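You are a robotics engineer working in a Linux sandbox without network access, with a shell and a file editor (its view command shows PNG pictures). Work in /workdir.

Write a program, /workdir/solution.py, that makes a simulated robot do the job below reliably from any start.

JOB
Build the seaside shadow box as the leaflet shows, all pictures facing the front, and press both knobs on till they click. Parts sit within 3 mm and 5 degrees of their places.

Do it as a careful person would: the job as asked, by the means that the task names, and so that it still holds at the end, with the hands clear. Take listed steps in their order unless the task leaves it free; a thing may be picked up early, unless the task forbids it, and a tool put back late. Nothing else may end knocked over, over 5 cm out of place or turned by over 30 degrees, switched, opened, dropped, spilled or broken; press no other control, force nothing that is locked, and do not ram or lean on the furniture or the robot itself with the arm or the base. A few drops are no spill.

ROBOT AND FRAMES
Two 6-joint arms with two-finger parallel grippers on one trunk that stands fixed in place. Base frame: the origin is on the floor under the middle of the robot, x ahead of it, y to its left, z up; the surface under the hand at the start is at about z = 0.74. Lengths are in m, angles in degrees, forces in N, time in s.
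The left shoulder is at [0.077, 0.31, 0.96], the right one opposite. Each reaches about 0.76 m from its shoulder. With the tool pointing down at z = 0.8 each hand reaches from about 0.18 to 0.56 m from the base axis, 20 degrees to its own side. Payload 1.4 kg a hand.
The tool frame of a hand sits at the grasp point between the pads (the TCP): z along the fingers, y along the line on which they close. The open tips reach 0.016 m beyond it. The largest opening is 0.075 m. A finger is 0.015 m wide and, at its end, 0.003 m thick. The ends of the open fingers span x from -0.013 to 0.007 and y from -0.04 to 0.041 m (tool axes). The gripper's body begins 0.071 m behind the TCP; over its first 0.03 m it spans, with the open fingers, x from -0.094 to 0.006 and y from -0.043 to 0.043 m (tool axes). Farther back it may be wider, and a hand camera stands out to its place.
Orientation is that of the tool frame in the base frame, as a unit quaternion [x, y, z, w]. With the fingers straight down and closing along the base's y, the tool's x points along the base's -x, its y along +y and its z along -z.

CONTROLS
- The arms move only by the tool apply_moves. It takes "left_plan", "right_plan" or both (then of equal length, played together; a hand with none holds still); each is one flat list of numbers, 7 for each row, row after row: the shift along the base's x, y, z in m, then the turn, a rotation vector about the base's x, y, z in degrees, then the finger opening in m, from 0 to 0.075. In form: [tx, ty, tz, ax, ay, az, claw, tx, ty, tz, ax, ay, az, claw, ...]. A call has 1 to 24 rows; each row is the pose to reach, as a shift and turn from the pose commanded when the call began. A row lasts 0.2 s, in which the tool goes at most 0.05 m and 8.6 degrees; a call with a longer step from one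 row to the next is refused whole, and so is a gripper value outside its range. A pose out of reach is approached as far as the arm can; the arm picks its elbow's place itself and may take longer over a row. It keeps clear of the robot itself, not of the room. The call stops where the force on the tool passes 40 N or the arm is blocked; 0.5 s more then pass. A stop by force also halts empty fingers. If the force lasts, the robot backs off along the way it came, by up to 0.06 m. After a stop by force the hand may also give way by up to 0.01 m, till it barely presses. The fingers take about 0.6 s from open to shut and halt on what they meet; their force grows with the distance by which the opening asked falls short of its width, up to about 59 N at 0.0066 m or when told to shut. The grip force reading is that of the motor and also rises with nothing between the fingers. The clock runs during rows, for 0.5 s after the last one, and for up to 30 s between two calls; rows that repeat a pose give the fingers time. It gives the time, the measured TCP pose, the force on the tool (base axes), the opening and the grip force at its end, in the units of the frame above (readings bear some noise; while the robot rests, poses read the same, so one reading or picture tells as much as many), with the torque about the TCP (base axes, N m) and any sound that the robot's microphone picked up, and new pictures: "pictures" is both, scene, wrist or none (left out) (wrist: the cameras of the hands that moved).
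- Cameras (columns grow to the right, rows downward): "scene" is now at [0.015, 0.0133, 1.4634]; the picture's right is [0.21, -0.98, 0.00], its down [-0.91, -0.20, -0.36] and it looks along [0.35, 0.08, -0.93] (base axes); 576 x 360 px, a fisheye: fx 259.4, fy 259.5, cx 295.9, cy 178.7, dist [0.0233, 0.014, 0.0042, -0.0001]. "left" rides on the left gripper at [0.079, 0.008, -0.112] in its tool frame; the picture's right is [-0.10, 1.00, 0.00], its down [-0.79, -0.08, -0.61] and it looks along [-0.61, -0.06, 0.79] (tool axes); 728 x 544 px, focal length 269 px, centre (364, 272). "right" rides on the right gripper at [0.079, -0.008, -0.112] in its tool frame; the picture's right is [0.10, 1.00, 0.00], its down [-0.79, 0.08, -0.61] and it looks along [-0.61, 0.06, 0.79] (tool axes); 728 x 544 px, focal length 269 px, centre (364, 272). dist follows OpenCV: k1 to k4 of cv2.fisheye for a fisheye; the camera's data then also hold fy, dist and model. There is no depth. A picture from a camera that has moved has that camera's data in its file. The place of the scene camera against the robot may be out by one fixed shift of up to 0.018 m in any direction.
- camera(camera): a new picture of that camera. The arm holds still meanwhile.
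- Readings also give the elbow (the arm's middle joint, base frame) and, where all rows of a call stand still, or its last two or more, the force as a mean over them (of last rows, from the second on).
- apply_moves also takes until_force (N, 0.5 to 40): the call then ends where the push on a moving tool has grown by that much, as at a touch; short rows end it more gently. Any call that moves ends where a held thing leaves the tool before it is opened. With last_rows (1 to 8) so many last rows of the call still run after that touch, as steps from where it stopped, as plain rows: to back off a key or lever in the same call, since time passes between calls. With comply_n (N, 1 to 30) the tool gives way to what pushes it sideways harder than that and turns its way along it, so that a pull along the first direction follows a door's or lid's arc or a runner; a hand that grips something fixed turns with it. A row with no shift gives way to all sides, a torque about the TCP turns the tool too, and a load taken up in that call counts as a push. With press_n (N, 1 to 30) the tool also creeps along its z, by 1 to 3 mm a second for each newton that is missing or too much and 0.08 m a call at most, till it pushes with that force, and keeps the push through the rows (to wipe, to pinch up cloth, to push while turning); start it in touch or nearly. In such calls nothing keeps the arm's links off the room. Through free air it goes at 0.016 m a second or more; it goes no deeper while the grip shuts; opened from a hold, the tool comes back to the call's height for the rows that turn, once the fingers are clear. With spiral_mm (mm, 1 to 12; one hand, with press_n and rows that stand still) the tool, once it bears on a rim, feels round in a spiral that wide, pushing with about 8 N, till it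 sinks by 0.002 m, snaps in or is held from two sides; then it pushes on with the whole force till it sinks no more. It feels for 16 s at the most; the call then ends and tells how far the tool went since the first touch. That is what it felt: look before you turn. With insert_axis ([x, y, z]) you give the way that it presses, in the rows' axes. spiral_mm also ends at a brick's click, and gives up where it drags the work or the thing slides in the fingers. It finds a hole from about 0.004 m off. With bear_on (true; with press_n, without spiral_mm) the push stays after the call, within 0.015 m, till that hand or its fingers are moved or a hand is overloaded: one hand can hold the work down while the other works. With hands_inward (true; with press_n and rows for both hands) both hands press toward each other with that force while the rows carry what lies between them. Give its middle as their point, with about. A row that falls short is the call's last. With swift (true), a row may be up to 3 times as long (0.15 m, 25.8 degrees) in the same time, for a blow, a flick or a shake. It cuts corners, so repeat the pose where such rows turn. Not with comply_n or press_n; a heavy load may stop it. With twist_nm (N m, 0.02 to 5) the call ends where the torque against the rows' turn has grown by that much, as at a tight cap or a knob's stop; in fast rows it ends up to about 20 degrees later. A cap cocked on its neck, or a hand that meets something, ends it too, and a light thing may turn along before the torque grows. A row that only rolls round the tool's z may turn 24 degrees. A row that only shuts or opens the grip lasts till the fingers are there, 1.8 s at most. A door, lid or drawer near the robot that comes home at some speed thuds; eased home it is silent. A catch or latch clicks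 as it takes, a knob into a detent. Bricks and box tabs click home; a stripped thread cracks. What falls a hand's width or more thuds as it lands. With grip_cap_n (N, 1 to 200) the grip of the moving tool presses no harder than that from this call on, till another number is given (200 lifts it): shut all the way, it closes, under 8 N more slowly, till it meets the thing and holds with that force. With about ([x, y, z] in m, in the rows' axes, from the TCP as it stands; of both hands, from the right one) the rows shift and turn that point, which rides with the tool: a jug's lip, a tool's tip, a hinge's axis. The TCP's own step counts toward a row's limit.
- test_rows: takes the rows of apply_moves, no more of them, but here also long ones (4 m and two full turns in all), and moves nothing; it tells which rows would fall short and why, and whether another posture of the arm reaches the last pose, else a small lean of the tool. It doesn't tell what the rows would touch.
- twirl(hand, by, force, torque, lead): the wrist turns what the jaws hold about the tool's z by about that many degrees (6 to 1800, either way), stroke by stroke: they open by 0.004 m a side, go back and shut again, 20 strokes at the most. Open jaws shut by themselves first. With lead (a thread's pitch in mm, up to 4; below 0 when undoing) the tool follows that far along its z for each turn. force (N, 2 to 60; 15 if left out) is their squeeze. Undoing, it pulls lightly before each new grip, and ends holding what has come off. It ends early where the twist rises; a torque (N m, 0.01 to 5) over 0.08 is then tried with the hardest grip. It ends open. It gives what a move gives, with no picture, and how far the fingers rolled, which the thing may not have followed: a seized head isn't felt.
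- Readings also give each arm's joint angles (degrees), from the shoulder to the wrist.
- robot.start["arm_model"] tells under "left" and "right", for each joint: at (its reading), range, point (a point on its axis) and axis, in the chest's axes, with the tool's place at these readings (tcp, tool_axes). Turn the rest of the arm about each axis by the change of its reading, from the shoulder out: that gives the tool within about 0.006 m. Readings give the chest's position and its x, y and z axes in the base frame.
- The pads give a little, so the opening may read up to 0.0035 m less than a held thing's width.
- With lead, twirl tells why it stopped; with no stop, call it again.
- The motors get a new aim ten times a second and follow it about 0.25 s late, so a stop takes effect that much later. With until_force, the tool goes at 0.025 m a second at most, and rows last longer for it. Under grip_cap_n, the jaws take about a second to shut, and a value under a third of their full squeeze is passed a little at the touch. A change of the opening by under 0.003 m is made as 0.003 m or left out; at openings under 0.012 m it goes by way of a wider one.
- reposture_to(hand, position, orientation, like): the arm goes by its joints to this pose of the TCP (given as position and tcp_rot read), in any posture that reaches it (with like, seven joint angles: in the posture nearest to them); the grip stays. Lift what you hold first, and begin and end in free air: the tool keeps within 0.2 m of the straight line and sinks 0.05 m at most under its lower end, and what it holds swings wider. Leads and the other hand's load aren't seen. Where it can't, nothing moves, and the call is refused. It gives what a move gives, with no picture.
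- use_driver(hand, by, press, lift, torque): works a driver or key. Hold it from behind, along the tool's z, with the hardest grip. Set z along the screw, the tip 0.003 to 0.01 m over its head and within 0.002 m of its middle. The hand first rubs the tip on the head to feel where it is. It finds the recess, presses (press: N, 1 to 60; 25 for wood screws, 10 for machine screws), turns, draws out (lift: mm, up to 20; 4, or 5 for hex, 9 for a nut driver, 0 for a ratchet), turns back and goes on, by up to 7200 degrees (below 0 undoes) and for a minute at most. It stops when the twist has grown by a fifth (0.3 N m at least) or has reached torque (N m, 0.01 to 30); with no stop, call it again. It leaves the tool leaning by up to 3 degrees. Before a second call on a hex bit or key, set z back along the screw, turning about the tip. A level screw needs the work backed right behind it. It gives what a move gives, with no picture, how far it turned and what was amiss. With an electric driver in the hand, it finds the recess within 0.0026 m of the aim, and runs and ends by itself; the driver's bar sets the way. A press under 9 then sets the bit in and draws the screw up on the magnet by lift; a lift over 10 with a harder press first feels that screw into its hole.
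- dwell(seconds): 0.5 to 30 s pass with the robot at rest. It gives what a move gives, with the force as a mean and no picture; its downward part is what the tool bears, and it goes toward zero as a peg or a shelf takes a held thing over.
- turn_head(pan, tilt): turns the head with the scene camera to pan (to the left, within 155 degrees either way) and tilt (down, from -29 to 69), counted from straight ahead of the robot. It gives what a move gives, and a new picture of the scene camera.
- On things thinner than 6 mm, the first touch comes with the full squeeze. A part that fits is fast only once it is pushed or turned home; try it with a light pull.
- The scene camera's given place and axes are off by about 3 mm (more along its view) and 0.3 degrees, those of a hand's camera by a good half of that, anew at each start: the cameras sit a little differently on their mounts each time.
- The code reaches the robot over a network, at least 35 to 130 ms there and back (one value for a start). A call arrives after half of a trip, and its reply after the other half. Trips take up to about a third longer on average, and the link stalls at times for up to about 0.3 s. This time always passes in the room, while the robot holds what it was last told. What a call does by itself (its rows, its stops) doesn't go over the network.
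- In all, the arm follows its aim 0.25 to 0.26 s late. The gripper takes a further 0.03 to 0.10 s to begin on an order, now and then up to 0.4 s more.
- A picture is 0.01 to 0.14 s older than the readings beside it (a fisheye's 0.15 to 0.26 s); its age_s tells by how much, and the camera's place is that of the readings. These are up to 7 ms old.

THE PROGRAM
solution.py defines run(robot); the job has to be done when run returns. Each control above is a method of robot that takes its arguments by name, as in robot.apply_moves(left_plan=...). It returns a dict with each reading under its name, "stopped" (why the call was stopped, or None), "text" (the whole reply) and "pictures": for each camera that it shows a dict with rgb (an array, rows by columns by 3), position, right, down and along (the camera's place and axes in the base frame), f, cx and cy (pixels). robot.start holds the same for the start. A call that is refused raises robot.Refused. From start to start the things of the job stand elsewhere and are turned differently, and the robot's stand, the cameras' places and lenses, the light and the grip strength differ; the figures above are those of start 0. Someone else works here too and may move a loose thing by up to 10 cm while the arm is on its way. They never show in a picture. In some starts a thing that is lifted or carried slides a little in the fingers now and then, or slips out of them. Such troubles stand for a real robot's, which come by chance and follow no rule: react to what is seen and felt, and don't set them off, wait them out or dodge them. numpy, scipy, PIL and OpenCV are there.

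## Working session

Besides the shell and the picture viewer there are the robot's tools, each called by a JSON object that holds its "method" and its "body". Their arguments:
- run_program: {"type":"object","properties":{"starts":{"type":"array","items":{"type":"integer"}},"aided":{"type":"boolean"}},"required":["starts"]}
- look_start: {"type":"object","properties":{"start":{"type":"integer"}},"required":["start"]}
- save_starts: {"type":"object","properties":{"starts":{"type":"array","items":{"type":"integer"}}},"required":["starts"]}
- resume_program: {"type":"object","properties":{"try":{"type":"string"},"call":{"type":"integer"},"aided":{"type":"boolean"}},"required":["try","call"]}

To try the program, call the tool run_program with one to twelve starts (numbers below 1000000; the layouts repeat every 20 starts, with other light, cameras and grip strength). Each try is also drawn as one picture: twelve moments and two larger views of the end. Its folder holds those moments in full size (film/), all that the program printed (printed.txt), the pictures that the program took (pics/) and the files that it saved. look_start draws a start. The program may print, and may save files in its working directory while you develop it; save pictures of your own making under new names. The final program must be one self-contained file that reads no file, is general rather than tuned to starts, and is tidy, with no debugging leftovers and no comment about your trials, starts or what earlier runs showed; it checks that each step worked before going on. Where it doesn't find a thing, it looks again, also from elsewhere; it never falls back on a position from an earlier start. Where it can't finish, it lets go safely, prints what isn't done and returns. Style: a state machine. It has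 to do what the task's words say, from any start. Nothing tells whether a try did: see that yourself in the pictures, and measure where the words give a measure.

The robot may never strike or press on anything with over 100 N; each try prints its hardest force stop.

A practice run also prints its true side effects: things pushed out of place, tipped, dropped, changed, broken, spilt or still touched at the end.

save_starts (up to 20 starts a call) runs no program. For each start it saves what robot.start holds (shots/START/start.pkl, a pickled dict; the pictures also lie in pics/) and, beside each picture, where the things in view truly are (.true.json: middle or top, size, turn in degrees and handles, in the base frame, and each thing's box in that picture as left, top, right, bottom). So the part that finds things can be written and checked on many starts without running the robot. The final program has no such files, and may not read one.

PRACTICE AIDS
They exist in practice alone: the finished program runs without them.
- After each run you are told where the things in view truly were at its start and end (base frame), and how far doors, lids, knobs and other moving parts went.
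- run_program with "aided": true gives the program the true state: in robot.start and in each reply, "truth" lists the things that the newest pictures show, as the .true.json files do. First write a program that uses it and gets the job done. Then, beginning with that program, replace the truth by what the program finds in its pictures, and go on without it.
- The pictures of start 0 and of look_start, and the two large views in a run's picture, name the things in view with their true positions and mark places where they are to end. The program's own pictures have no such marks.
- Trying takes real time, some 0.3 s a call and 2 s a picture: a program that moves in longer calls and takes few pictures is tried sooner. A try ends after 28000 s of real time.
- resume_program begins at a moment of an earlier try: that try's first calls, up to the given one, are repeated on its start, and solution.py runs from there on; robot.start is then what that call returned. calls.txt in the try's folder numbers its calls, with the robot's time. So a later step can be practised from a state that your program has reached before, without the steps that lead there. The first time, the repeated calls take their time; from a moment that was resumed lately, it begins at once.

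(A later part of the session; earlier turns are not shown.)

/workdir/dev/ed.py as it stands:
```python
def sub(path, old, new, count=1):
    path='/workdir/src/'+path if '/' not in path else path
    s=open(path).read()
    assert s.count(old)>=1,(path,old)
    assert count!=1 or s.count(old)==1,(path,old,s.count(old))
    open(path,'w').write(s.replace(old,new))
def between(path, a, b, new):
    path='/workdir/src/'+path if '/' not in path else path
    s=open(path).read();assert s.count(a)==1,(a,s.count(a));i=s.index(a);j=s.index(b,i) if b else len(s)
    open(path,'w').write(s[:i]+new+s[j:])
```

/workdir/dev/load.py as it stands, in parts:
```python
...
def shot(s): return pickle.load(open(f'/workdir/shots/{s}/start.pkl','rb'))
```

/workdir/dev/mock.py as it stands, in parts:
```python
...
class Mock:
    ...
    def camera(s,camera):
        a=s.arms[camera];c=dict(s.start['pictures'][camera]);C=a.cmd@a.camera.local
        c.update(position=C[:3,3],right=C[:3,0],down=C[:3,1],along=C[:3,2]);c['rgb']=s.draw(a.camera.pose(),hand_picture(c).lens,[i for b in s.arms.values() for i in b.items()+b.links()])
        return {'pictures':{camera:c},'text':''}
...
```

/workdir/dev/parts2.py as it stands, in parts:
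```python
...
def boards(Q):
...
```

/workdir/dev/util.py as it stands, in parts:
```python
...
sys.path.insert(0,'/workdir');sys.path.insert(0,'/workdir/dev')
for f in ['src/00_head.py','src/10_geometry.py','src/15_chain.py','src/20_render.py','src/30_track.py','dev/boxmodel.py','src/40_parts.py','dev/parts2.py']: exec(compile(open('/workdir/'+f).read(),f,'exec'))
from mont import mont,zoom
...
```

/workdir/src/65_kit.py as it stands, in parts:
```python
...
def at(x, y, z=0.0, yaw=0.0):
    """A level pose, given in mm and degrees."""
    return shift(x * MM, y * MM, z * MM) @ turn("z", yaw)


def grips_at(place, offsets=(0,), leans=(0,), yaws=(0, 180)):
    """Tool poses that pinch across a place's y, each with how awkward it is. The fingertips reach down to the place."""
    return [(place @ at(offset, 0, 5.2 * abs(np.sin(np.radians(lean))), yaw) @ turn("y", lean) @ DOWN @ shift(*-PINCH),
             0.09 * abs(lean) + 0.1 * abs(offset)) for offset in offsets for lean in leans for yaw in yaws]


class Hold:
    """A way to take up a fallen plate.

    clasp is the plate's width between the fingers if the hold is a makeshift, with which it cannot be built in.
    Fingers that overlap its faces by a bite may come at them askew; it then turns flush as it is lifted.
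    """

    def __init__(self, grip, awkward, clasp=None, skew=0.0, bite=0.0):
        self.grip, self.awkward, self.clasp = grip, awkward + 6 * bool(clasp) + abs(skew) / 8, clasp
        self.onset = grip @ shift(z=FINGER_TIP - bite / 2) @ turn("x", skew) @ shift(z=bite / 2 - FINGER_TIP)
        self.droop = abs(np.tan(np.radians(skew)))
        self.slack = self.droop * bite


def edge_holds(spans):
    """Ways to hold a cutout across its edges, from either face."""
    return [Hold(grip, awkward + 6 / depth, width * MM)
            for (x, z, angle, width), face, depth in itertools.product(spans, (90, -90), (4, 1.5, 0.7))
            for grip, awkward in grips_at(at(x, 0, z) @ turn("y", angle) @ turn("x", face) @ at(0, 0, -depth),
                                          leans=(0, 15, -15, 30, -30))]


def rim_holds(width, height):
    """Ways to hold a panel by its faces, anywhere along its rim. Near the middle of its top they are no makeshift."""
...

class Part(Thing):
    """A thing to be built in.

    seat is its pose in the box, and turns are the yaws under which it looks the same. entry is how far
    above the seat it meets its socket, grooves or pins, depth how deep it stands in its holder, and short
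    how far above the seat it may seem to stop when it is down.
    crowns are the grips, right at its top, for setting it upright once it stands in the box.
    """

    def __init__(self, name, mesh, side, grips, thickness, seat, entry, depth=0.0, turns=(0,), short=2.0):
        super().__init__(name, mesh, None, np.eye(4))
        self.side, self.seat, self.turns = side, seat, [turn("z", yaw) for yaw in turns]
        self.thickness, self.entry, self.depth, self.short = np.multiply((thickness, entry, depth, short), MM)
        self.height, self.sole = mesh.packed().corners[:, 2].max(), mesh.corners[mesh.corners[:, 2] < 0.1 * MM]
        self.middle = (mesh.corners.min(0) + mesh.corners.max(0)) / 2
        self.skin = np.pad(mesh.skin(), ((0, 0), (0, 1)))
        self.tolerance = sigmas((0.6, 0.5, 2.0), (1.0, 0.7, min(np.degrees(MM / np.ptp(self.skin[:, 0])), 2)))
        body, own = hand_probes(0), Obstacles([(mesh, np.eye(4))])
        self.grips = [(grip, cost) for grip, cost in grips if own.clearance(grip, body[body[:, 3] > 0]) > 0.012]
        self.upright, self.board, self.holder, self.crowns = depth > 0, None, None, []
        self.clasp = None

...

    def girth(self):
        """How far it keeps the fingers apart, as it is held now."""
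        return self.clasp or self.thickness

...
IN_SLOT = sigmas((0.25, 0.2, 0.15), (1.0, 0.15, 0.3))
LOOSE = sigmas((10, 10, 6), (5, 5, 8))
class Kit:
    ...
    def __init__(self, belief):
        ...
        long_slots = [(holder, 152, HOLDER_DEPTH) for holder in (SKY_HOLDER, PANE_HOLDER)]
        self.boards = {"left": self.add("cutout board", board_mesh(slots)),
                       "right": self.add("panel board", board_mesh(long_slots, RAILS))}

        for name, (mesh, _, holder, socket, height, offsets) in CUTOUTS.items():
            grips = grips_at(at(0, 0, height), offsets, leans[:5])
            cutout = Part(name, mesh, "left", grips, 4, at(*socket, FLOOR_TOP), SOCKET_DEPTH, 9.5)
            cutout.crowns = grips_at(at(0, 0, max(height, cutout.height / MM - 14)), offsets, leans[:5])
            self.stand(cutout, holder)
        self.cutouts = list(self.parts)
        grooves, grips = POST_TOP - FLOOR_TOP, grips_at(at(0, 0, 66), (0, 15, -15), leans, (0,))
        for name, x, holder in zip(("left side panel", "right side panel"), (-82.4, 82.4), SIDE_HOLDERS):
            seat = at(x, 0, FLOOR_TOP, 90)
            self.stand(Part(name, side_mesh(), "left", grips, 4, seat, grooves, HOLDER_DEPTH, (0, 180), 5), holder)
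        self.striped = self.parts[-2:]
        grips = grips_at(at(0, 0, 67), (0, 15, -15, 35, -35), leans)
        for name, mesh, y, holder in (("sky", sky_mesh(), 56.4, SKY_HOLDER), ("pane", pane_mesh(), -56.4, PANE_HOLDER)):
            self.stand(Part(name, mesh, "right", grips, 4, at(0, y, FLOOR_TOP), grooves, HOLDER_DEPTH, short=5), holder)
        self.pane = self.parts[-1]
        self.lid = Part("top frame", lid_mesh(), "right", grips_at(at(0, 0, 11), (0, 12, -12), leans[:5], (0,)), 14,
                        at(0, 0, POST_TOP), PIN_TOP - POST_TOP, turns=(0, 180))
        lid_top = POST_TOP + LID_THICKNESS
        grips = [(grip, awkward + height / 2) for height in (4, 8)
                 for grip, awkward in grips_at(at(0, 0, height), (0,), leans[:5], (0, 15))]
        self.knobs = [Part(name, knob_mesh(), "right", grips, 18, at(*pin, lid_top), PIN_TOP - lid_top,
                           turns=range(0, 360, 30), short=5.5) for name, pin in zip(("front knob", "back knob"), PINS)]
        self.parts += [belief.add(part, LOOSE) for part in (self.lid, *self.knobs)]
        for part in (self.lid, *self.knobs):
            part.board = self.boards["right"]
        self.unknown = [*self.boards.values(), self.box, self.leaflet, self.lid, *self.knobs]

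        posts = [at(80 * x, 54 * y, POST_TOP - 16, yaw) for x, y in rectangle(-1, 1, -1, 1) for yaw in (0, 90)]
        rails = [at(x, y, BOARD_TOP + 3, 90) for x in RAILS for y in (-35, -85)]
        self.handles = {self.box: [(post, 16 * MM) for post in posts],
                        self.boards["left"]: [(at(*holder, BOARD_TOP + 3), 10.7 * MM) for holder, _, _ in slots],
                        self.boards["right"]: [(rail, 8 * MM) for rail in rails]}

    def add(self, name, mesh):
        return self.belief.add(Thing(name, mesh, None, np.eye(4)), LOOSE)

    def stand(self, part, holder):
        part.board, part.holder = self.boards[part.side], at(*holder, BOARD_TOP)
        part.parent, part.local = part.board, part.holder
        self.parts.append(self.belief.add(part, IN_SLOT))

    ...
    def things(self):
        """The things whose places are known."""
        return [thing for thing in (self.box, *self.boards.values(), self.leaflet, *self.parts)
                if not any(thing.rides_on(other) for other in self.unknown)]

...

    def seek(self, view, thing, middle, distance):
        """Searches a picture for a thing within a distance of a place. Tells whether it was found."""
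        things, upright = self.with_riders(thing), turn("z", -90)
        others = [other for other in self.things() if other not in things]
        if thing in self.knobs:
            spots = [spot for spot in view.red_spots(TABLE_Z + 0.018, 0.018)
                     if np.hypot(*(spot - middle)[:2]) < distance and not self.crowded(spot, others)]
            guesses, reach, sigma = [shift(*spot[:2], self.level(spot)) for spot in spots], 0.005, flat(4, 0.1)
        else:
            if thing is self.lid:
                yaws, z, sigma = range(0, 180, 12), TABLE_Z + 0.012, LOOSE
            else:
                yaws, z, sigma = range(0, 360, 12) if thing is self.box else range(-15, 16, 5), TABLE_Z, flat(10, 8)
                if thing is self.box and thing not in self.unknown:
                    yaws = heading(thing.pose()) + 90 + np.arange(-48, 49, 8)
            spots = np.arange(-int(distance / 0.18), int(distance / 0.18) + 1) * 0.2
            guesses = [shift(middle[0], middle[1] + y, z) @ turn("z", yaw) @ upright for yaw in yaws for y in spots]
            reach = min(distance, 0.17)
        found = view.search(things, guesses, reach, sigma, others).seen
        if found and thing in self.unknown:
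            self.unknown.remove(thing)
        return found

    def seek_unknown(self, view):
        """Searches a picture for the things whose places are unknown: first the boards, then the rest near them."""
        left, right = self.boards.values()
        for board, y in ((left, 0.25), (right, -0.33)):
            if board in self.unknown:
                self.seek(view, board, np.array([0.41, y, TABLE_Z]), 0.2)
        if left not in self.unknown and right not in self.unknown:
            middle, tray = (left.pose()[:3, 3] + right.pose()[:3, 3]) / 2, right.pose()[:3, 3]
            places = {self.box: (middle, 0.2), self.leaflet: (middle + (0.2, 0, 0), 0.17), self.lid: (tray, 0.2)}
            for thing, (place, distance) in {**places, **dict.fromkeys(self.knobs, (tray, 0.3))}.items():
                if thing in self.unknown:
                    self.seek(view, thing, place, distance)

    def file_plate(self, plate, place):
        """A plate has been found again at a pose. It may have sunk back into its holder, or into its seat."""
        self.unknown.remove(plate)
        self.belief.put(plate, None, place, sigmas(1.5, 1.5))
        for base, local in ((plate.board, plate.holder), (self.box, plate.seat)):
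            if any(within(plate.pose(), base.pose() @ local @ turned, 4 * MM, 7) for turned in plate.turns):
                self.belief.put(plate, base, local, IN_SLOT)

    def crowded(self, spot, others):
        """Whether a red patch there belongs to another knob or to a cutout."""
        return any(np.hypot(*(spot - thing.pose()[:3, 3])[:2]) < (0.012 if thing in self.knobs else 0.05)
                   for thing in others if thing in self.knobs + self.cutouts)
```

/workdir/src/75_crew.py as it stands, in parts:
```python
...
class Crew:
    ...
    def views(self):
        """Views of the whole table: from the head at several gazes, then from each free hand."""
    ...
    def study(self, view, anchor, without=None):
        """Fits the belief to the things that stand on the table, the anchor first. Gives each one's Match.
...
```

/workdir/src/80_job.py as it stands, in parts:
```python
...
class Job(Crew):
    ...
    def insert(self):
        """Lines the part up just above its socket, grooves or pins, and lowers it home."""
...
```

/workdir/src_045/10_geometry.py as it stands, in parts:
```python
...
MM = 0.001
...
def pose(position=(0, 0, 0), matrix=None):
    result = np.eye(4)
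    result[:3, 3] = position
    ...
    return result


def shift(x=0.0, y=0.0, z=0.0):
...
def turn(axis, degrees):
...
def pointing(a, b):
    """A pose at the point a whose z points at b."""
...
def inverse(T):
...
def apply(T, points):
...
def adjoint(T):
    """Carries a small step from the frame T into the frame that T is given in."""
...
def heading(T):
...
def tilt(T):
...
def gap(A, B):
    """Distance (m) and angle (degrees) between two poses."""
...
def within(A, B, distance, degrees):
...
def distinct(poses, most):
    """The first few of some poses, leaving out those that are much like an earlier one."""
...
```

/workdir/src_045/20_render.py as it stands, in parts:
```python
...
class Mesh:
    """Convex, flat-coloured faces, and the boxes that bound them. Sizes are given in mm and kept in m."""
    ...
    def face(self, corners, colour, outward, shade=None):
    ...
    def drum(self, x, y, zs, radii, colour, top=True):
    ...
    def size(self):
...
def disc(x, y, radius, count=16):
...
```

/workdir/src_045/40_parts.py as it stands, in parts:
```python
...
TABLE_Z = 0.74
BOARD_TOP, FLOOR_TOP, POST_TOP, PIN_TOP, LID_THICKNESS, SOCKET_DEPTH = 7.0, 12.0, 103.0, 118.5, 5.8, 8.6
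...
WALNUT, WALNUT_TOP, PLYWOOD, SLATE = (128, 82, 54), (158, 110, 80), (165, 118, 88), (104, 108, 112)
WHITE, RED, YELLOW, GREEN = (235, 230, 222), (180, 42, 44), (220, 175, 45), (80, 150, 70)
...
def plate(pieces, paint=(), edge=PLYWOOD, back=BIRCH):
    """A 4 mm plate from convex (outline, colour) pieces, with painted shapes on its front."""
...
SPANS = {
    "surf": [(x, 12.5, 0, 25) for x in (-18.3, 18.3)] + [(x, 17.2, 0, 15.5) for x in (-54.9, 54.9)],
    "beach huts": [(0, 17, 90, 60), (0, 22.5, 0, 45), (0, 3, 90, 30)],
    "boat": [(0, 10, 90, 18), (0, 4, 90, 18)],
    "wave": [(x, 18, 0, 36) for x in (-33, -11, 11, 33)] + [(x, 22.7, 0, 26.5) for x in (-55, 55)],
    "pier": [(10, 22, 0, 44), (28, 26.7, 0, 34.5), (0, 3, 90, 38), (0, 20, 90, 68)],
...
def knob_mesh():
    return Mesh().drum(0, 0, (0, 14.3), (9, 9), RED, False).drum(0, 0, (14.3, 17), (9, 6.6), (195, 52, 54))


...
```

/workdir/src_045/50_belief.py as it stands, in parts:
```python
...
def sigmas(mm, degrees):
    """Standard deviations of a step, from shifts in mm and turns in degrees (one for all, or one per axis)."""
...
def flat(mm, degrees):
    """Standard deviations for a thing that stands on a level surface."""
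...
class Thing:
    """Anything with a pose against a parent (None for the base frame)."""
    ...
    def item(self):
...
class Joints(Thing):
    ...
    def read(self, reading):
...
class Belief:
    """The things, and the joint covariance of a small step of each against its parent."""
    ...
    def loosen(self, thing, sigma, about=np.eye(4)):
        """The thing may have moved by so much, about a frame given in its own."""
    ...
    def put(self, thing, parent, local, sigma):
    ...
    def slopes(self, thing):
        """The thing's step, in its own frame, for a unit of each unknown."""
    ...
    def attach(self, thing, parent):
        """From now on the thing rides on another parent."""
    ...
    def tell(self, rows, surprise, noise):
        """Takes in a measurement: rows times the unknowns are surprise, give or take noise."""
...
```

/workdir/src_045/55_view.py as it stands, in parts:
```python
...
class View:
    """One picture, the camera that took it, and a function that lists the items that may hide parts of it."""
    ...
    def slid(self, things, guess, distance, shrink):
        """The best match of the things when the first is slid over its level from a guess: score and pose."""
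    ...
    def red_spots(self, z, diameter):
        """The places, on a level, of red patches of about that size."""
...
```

```bash
cd /workdir; cp -r src src_046; python3 - <<'E'
exec(open('/workdir/dev/ed.py').read())
# ---- meshes
sub('40_parts.py','''    return Mesh().drum(0, 0, (0, 14.3), (9, 9), RED, False).drum(0, 0, (14.3, 17), (9, 6.6), (195, 52, 54))
''','''    mesh = Mesh().drum(0, 0, (0, 14.3), (9, 9), RED, False).drum(0, 0, (14.3, 17), (9, 6.6), (195, 52, 54))
    for radius, z, colour in ((9, 0, (150, 36, 40)), (3.3, -0.05, (70, 16, 20))):
        mesh.face([(*corner, z) for corner in disc(0, 0, radius)], colour, (0, 0, -1))
    return mesh
''')
# ---- holds
sub('65_kit.py','''    """A way to take up a fallen plate.

    clasp is the plate's width between the fingers if the hold is a makeshift, with which it cannot be built in.
''','''    """A way to take up a fallen part.

    clasp is the part's width between the fingers if the hold is a makeshift, with which it cannot be built in.
''')
sub('65_kit.py','''class Part(Thing):
''','''def bar_holds():
    """Ways to hold the top frame by one of its bars: across it from either face, or by its faces from outside."""
    under, holds = at(0, 0, 7) @ turn("x", 180), []
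    bars = [(at(x, 53, 0), 18) for x in (0, 35, -35, 55, -55)] + [(at(78, y, 0, -90), 20) for y in (26, -26)]
    places = [(at(x, 0, 25) @ turn("x", 180), 14) for x in (30, -30, 50, -50)]
    for (bar, width), yaw in itertools.product(bars, (0, 180)):
        rim = at(0, 5 - width / 2, LID_THICKNESS / 2) @ turn("x", -90)
        places += [(turn("z", yaw) @ bar @ place, clasp)
                   for place, clasp in ((at(0, 0, -1), width), (under, width), (rim, LID_THICKNESS))]
    for place, clasp in places:
        holds += [Hold(grip, awkward, clasp * MM) for grip, awkward in grips_at(place, leans=(0, 20, -20, 35, -35))]
    return holds


def roller_holds():
    """Ways to hold a knob that lies on its side or on its head: the nearer to its head the hand is, the better."""
    places = [at(0, 0, 8, yaw) @ turn("y", tip) @ at(0, 0, -4) for yaw in range(0, 360, 15) for tip in (90, 180)]
    return [Hold(grip, 8 * grip[2, 2] + 8, 18 * MM) for place in places
            for grip, _ in grips_at(place, leans=(-10, -20, -28, -36), yaws=(0,))
            + grips_at(place, leans=(10, 20, 28, 36), yaws=(180,))]


class Part(Thing):
''')
sub('65_kit.py','''    crowns are the grips, right at its top, for setting it upright once it stands in the box.
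''','''    crowns are the grips, right at its top, for setting it upright once it stands in the box, and holds
    are further ways to take it up once it has fallen.
''')
between('65_kit.py','''        self.upright, self.board, self.holder, self.crowns =''','''    def girth(self):''','''        self.upright, self.board, self.holder, self.crowns, self.holds = depth > 0, None, None, [], []
        self.fallen, self.clasp = False, None

''')
sub('65_kit.py','''            self.stand(cutout, holder)
''','''            cutout.holds = edge_holds(SPANS[name])
            self.stand(cutout, holder)
''')
sub('65_kit.py','''        self.pane = self.parts[-1]
''','''        self.pane = self.parts[-1]
        for panel in self.parts[-4:]:
            panel.holds = rim_holds(*np.ptp(panel.mesh.corners, axis=0)[::2] / MM)
''')
sub('65_kit.py','''            part.board = self.boards["right"]
''','''            part.board, part.holds = self.boards["right"], bar_holds() if part is self.lid else roller_holds()
''')
sub('65_kit.py','''                if thing in self.unknown:
                    self.seek(view, thing, place, distance)
''','''                if thing in self.unknown and thing not in self.fallen():
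                    self.seek(view, thing, place, distance)
''')
between('65_kit.py','''    def file_plate(self, plate, place):''','''    def crowded(self''','''    def lose(self, part):
        """A part has fallen, and may lie any way round."""
        self.belief.attach(part, None)
        part.fallen, part.clasp = True, None
        self.unknown += [part] * (part not in self.unknown)

    def regain(self, part, place):
        """A fallen part has been found at a pose. It may have come down in its seat, in its holder, or on its base."""
        self.unknown.remove(part)
        self.belief.put(part, None, place, sigmas(1.5, 1.5))
        for base, local in [(self.box, part.seat)] + [(part.board, part.holder)] * part.upright:
            if any(within(place, base.pose() @ local @ turned, 4 * MM, 7) for turned in part.turns):
                self.belief.put(part, base, local, IN_SLOT)
                part.fallen = False
        level = self.level(place[:3, 3])
        if part in self.knobs and tilt(place) < 15 and place[2, 3] < level + 4 * MM:
            self.belief.put(part, None, shift(*apply(place, part.middle)[:2], level), flat(1.5, 0.1))

    def stands(self, part):
        """Whether the top frame or a knob rests the right way up on the table or on a board."""
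        rest = part.pose()[2, 3] - self.level(part.pose()[:3, 3])
        return not part.upright and tilt(part.pose()) < 12 and rest < (0.02 if part is self.lid else 0.001)

''')
sub('65_kit.py','''    def seek(self, view, thing, middle, distance):''','''    def fallen(self):
        return [part for part in self.parts if part.fallen]

    def seek(self, view, thing, middle, distance):''')
E
cat > src/67_hunt.py <<'E'
# ---------------------------------------------------------------------------
# Finding a part that has been dropped
# ---------------------------------------------------------------------------
class Hunt:
    """Fits a stand-in for the part to pictures from several places, as one picture tells little of its distance."""

    def __init__(self, kit, part):
        self.kit, self.part, self.dropped, self.belief = kit, part, part.pose(), Belief()
        self.place, self.views, self.leads = np.r_[apply(self.dropped, part.middle)[:2], TABLE_Z], [], []
        self.double = self.belief.add(Thing(part.name, part.mesh, None, self.dropped), LOOSE)

    def attitudes(self):
        """The turns with which the part may lie flat, and those with which it may lean on something."""
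        def turned(yaws, axis, tips):
            return [turn("z", heading(self.dropped) + yaw) @ turn(axis, tip) for yaw in yaws for tip in tips]

        if self.part in self.kit.knobs:
            return turned(range(0, 360, 15), "x", (90,)) + turned((0,), "x", (0, 180)), []
        if self.part is self.kit.lid:
            yaws = range(0, 180, 9)
            return turned(yaws, "x", (0, 180)), (turned(yaws, "x", (25, -25, 50, -50, 75, -75, 105, -105, 155, -155))
                                                 + turned(yaws, "y", (20, -20, 45, -45)))
        step = 0.9 / self.part.mesh.size()
        return (turned(np.arange(0, 360, step), "x", (90, -90)),
                turned(np.arange(-28, 29, step), "x", (0, 25, -25, 50, -50, 70, -70, 112, -112)))

    def stances(self, view):
        """Poses in which the part may have come to rest: near where it fell, or for a knob at each red patch."""
        kit, part, rings = self.kit, self.part, 1 if len(self.views) < 4 else 3
        lying, leaning = self.attitudes()
        if part in kit.knobs:
            places = [spot - (0, 0, 9 * MM) for z in (0, POST_TOP * MM)
                      for spot in view.red_spots(TABLE_Z + z + 0.012, 0.018) if not kit.crowded(spot, kit.things())]
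        else:
            places = [self.place + (0.06 * x, 0.06 * y, 0) for x, y in np.mgrid[(slice(-rings, rings + 1),) * 2].T
                      .reshape(-1, 2)]
            places += [place + (0, 0, (POST_TOP - 8) * MM) for place in places if part is kit.lid]
        for place in places:
            raised = place[2] > TABLE_Z + 0.05
            if not raised or gap(shift(*place[:2], TABLE_Z), kit.box.pose())[0] < 0.1:
                for T in lying + leaning * int(not raised and np.abs(place - self.place).max() < 0.1):
                    T = T @ shift(*-part.middle)
                    yield shift(*place[:2], max(kit.level(place), place[2]) - apply(T, part.mesh.corners)[:, 2].min()) @ T

    def scored(self, view, guess, distance, shrink):
        view.ground = SLATE if self.kit.level(apply(guess, self.part.middle)) > TABLE_Z else None
        return view.slid([self.double], guess, distance, shrink)

    def fitted(self, guess, views):
        """Fits the part to some pictures from a guess. Gives its merit, its pose, and in how many it shows clearly."""
        double, others = self.double, self.kit.things()
        for _ in range(2):
            self.belief.put(double, None, guess, sigmas(8, 12))
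            matches = []
            for view in views:
                matches.append(view.study([double], others, None if matches else 3)[double])
                ray = pointing(self.part.middle, (inverse(double.pose()) @ view.camera.pose())[:3, 3])
                self.belief.loosen(double, sigmas((0.7, 0.7, 8), (5, 5, 1)), ray)
                lowest = min(apply(double.pose(), double.mesh.corners), key=operator.itemgetter(2))
                if lowest[2] < TABLE_Z:
                    rising = adjoint(shift(*-lowest) @ double.pose()) @ self.belief.slopes(double)
                    self.belief.tell(rising[2:3], [TABLE_Z - lowest[2]], [MM])
            guess = double.pose()
        merits = [self.scored(view, guess, 0.002, 1)[0] * match.share * match.seen * np.sqrt(match.count)
                  for view, match in zip(views, matches)]
        shown = sum(match.clear and merit > 2.5 for match, merit in zip(matches, merits))
        return sum(merits) * (1 - self.part.upright * gap(guess, self.dropped)[1] / 600), guess, shown

    def take(self, shot):
        """Takes in one more view. Gives the part's pose once two pictures agree on it, else None."""
        part, screens, small = self.part, shot.screens(), self.part in self.kit.knobs
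        view = View(self.belief, shot.picture, Thing("camera", None, None, shot.camera.pose()), lambda: screens)
        view.explained = [thing.item() for thing in self.kit.things()]
        self.belief.add(view.camera, sigmas(0.01, 0.001))
        self.views.insert(0, view)
        guesses = self.stances(view)
        for distance, shrink in ((0.04, 2), (0.008, 1))[small:]:
            ranked = sorted((self.scored(view, guess, distance, shrink) for guess in guesses), key=by_first)
            guesses = [guess for _, guess in ranked[::-1][:60]]
        known = [part.board.pose() @ part.holder, self.kit.box.pose() @ part.seat]
        singles = sorted((self.fitted(guess, [view]) for guess in distinct(known + guesses, 12)), key=by_first)
        fresh = distinct([guess for _, guess, _ in singles[::-1]], 3)
        if small and singles[-1][2]:
            self.place = np.r_[apply(fresh[0], part.middle)[:2], TABLE_Z]
        if len(self.views) == 1:
            self.leads = [(guess, view) for guess in fresh]
            return None
        leads = self.leads[:3] + [(guess, view) for guess in fresh]
        found = [(*self.fitted(guess, [first] + [other for other in self.views if other is not first][:2]), first)
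                 for guess, first in leads]
        found.sort(key=by_first, reverse=True)
        self.leads = [(guess, first) for _, guess, _, first in found]
        twin = found[0][1] @ shift(*part.middle) @ turn("y", 180) @ shift(*-part.middle)
        _, place, shown = max(found[0][:3], self.fitted(twin, self.views[:3]), key=by_first)
        return place if shown > 1 else None


E
grep -n "def distinct" -A10 src/10_geometry.py; awk 'length>120' src/*.py; for r in 233 234 237 239 240; do echo == $r; grep -n -E "DROP|look#|STATE survey|seek top" runs/046_start$r/log.txt | awk -F: -v n=$(grep -n DROP runs/046_start$r/log.txt | tail -1 | cut -d: -f1) '$1>=n' | cut -c1-100 | head -12; done
```

```text
101:def distinct(poses, most):
102-    """The first few of some poses, leaving out those that are much like an earlier one."""
103-    kept = []
104-    for T in poses:
105-        if len(kept) < most and not any(within(T, other, 0.01, 8) for other in kept):
106-            kept.append(T)
107-    return kept
108-
109-
                    yield shift(*place[:2], max(kit.level(place), place[2]) - apply(T, part.mesh.corners)[:, 2].min()) @ T
== 233
631: 469  854 DROP top frame share 0.76 (0.336 0.010 0.907)
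637: 472  856 STATE survey top frame 
640: 475  861   seek top frame True (0.371 -0.038 0.756) -97 err(35 -13 -89) y0.3 t6/1
645: 477  863 STATE survey top frame 
649: 481  875   look#130R box  500:0.31:0.41/500:0.27:0.40/500:0.68:0.56 d3.3 (-2.4 -4.8 -0.6)(-0.3 
650: 481  876   seek top frame False (0.368 -0.037 0.759) -97 err(2 -37 -71) y42.3 t7/22
657: 484  882 STATE survey top frame 
659: 487  890   seek top frame True (0.392 0.007 0.754) 45 err(26 3 -78) y3.1 t8/22
662: 490  897   look#132R box  500:0.58:0.59 d4.4 (0.3 0.4 -1.4)(0.0 -0.4 0.3) err(-3 2 -1) y-0.1 t0
663: 490  899   seek top frame False (0.393 0.008 0.754) 45 err(24 3 -77) y3.1 t8/22
670: 493  903 STATE survey top frame 
675: 499  920   look#134R box  500:0.47:0.47/500:0.47:0.47/500:0.53:0.41 d4.4 (0.8 3.6 1.1)(-0.6 -0.
== 234
628: 478  872 DROP top frame share 0.82 (0.375 -0.116 0.903)
634: 481  874 STATE survey top frame 
637: 484  880   seek top frame False (0.377 -0.115 0.904) -147 err(25 50 113) y16.4 t1/73
639: 485  882   seek top frame False (0.377 -0.115 0.904) -147 err(25 50 113) y16.4 t1/73
641: 486  884   seek top frame False (0.377 -0.115 0.904) -147 err(25 50 113) y16.4 t1/73
643: 487  887   seek top frame False (0.377 -0.115 0.904) -147 err(25 50 113) y16.4 t1/73
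646: 489  892   seek top frame True (0.399 -0.224 0.752) -69 err(47 -58 -40) y-85.9 t2/73
650: 492  899   look#132R box  500:0.36:0.53/500:0.32:0.51/500:0.61:0.66 d12.0 (0.8 1.3 -0.1)(0.1 -0
651: 492  900   seek top frame False (0.399 -0.224 0.752) -69 err(47 -58 -40) y-85.9 t2/73
658: 495  902 STATE survey top frame 
661: 499  909   seek top frame False (0.399 -0.224 0.752) -69 err(47 -58 -40) y-85.9 t2/73
663: 500  911   seek top frame False (0.399 -0.224 0.752) -69 err(47 -58 -40) y-85.9 t2/73
== 237
647: 489  879 DROP top frame share 0.82 (0.384 -0.120 0.889)
653: 492  880 STATE survey top frame 
656: 495  886   seek top frame True (0.487 -0.236 0.749) 37 err(36 -39 8) y2.5 t12/180
659: 498  890   look#132R panel board  500:0.92:0.90 d4.2 (-1.9 0.5 -0.4)(0.0 0.0 0.3) err(9 -2 -1) 
660: 498  891   seek top frame False (0.487 -0.236 0.749) 37 err(36 -39 8) y2.6 t12/180
667: 501  893 STATE survey top frame 
671: 507  903   look#134R panel board  500:0.93:0.91 d4.1 (-1.4 -0.4 -0.1)(-0.1 0.0 0.2) err(9 -2 -1
672: 507  905   seek top frame False (0.487 -0.235 0.749) 36 err(36 -38 8) y2.5 t12/180
679: 510  907 STATE survey top frame 
683: 516  916   look#136R panel board  500:0.94:0.92 d4.1 (-1.1 0.5 -0.1)(0.1 -0.0 0.2) err(8 -2 -0)
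684: 516  917   seek top frame True (0.459 -0.201 0.744) 35 err(7 -0 3) y0.6 t4/180
690: 518  919 STATE survey top frame 
== 239
690: 511  883 DROP top frame share 0.59 (0.383 -0.102 0.907)
696: 514  884 STATE survey top frame 
699: 517  889   seek top frame True (0.424 -0.134 0.752) 8 err(46 -18 -50) y-3.7 t9/35
702: 520  895   look#137R panel board  500:0.92:0.58 d4.4 (-3.3 -0.4 -0.9)(-0.2 0.1 0.1) err(1 -7 -0
703: 520  896   seek top frame False (0.424 -0.133 0.752) 8 err(53 -32 -43) y0.3 t9/60
710: 523  900 STATE survey top frame 
712: 526  905   seek top frame True (0.406 -0.074 0.752) 1 err(33 26 -40) y0.9 t2/53
717: 528  907 STATE survey top frame 
722: 531  910 STATE survey top frame 
== 240
690: 513  914 DROP top frame share 0.83 (0.350 -0.120 0.891)
696: 516  915 STATE survey top frame 
699: 519  921   seek top frame False (0.349 -0.120 0.891) 24 err(10 25 100) y1.1 t1/76
701: 520  924   seek top frame False (0.349 -0.120 0.891) 24 err(10 25 100) y1.1 t1/76
703: 521  926   seek top frame False (0.349 -0.120 0.891) 24 err(10 25 100) y1.1 t1/76
705: 522  928   seek top frame False (0.349 -0.120 0.891) 24 err(10 25 100) y1.1 t1/76
708: 524  932   seek top frame False (0.349 -0.120 0.891) 24 err(10 25 100) y1.1 t1/76
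711: 526  936   seek top frame True (0.364 -0.177 0.753) 21 err(25 -30 -38) y-2.0 t2/76
714: 529  941   look#147R box  500:0.60:0.62 d5.7 (-0.3 0.4 0.0)(0.1 0.2 0.1) err(-4 -1 0) y-0.5 t0/
715: 529  942   seek top frame False (0.364 -0.177 0.753) 21 err(25 -31 -38) y-4.0 t2/76
721: 531  944 STATE survey top frame 
724: 536  955   seek top frame False (0.364 -0.177 0.753) 21 err(25 -31 -38) y-4.0 t2/76
```

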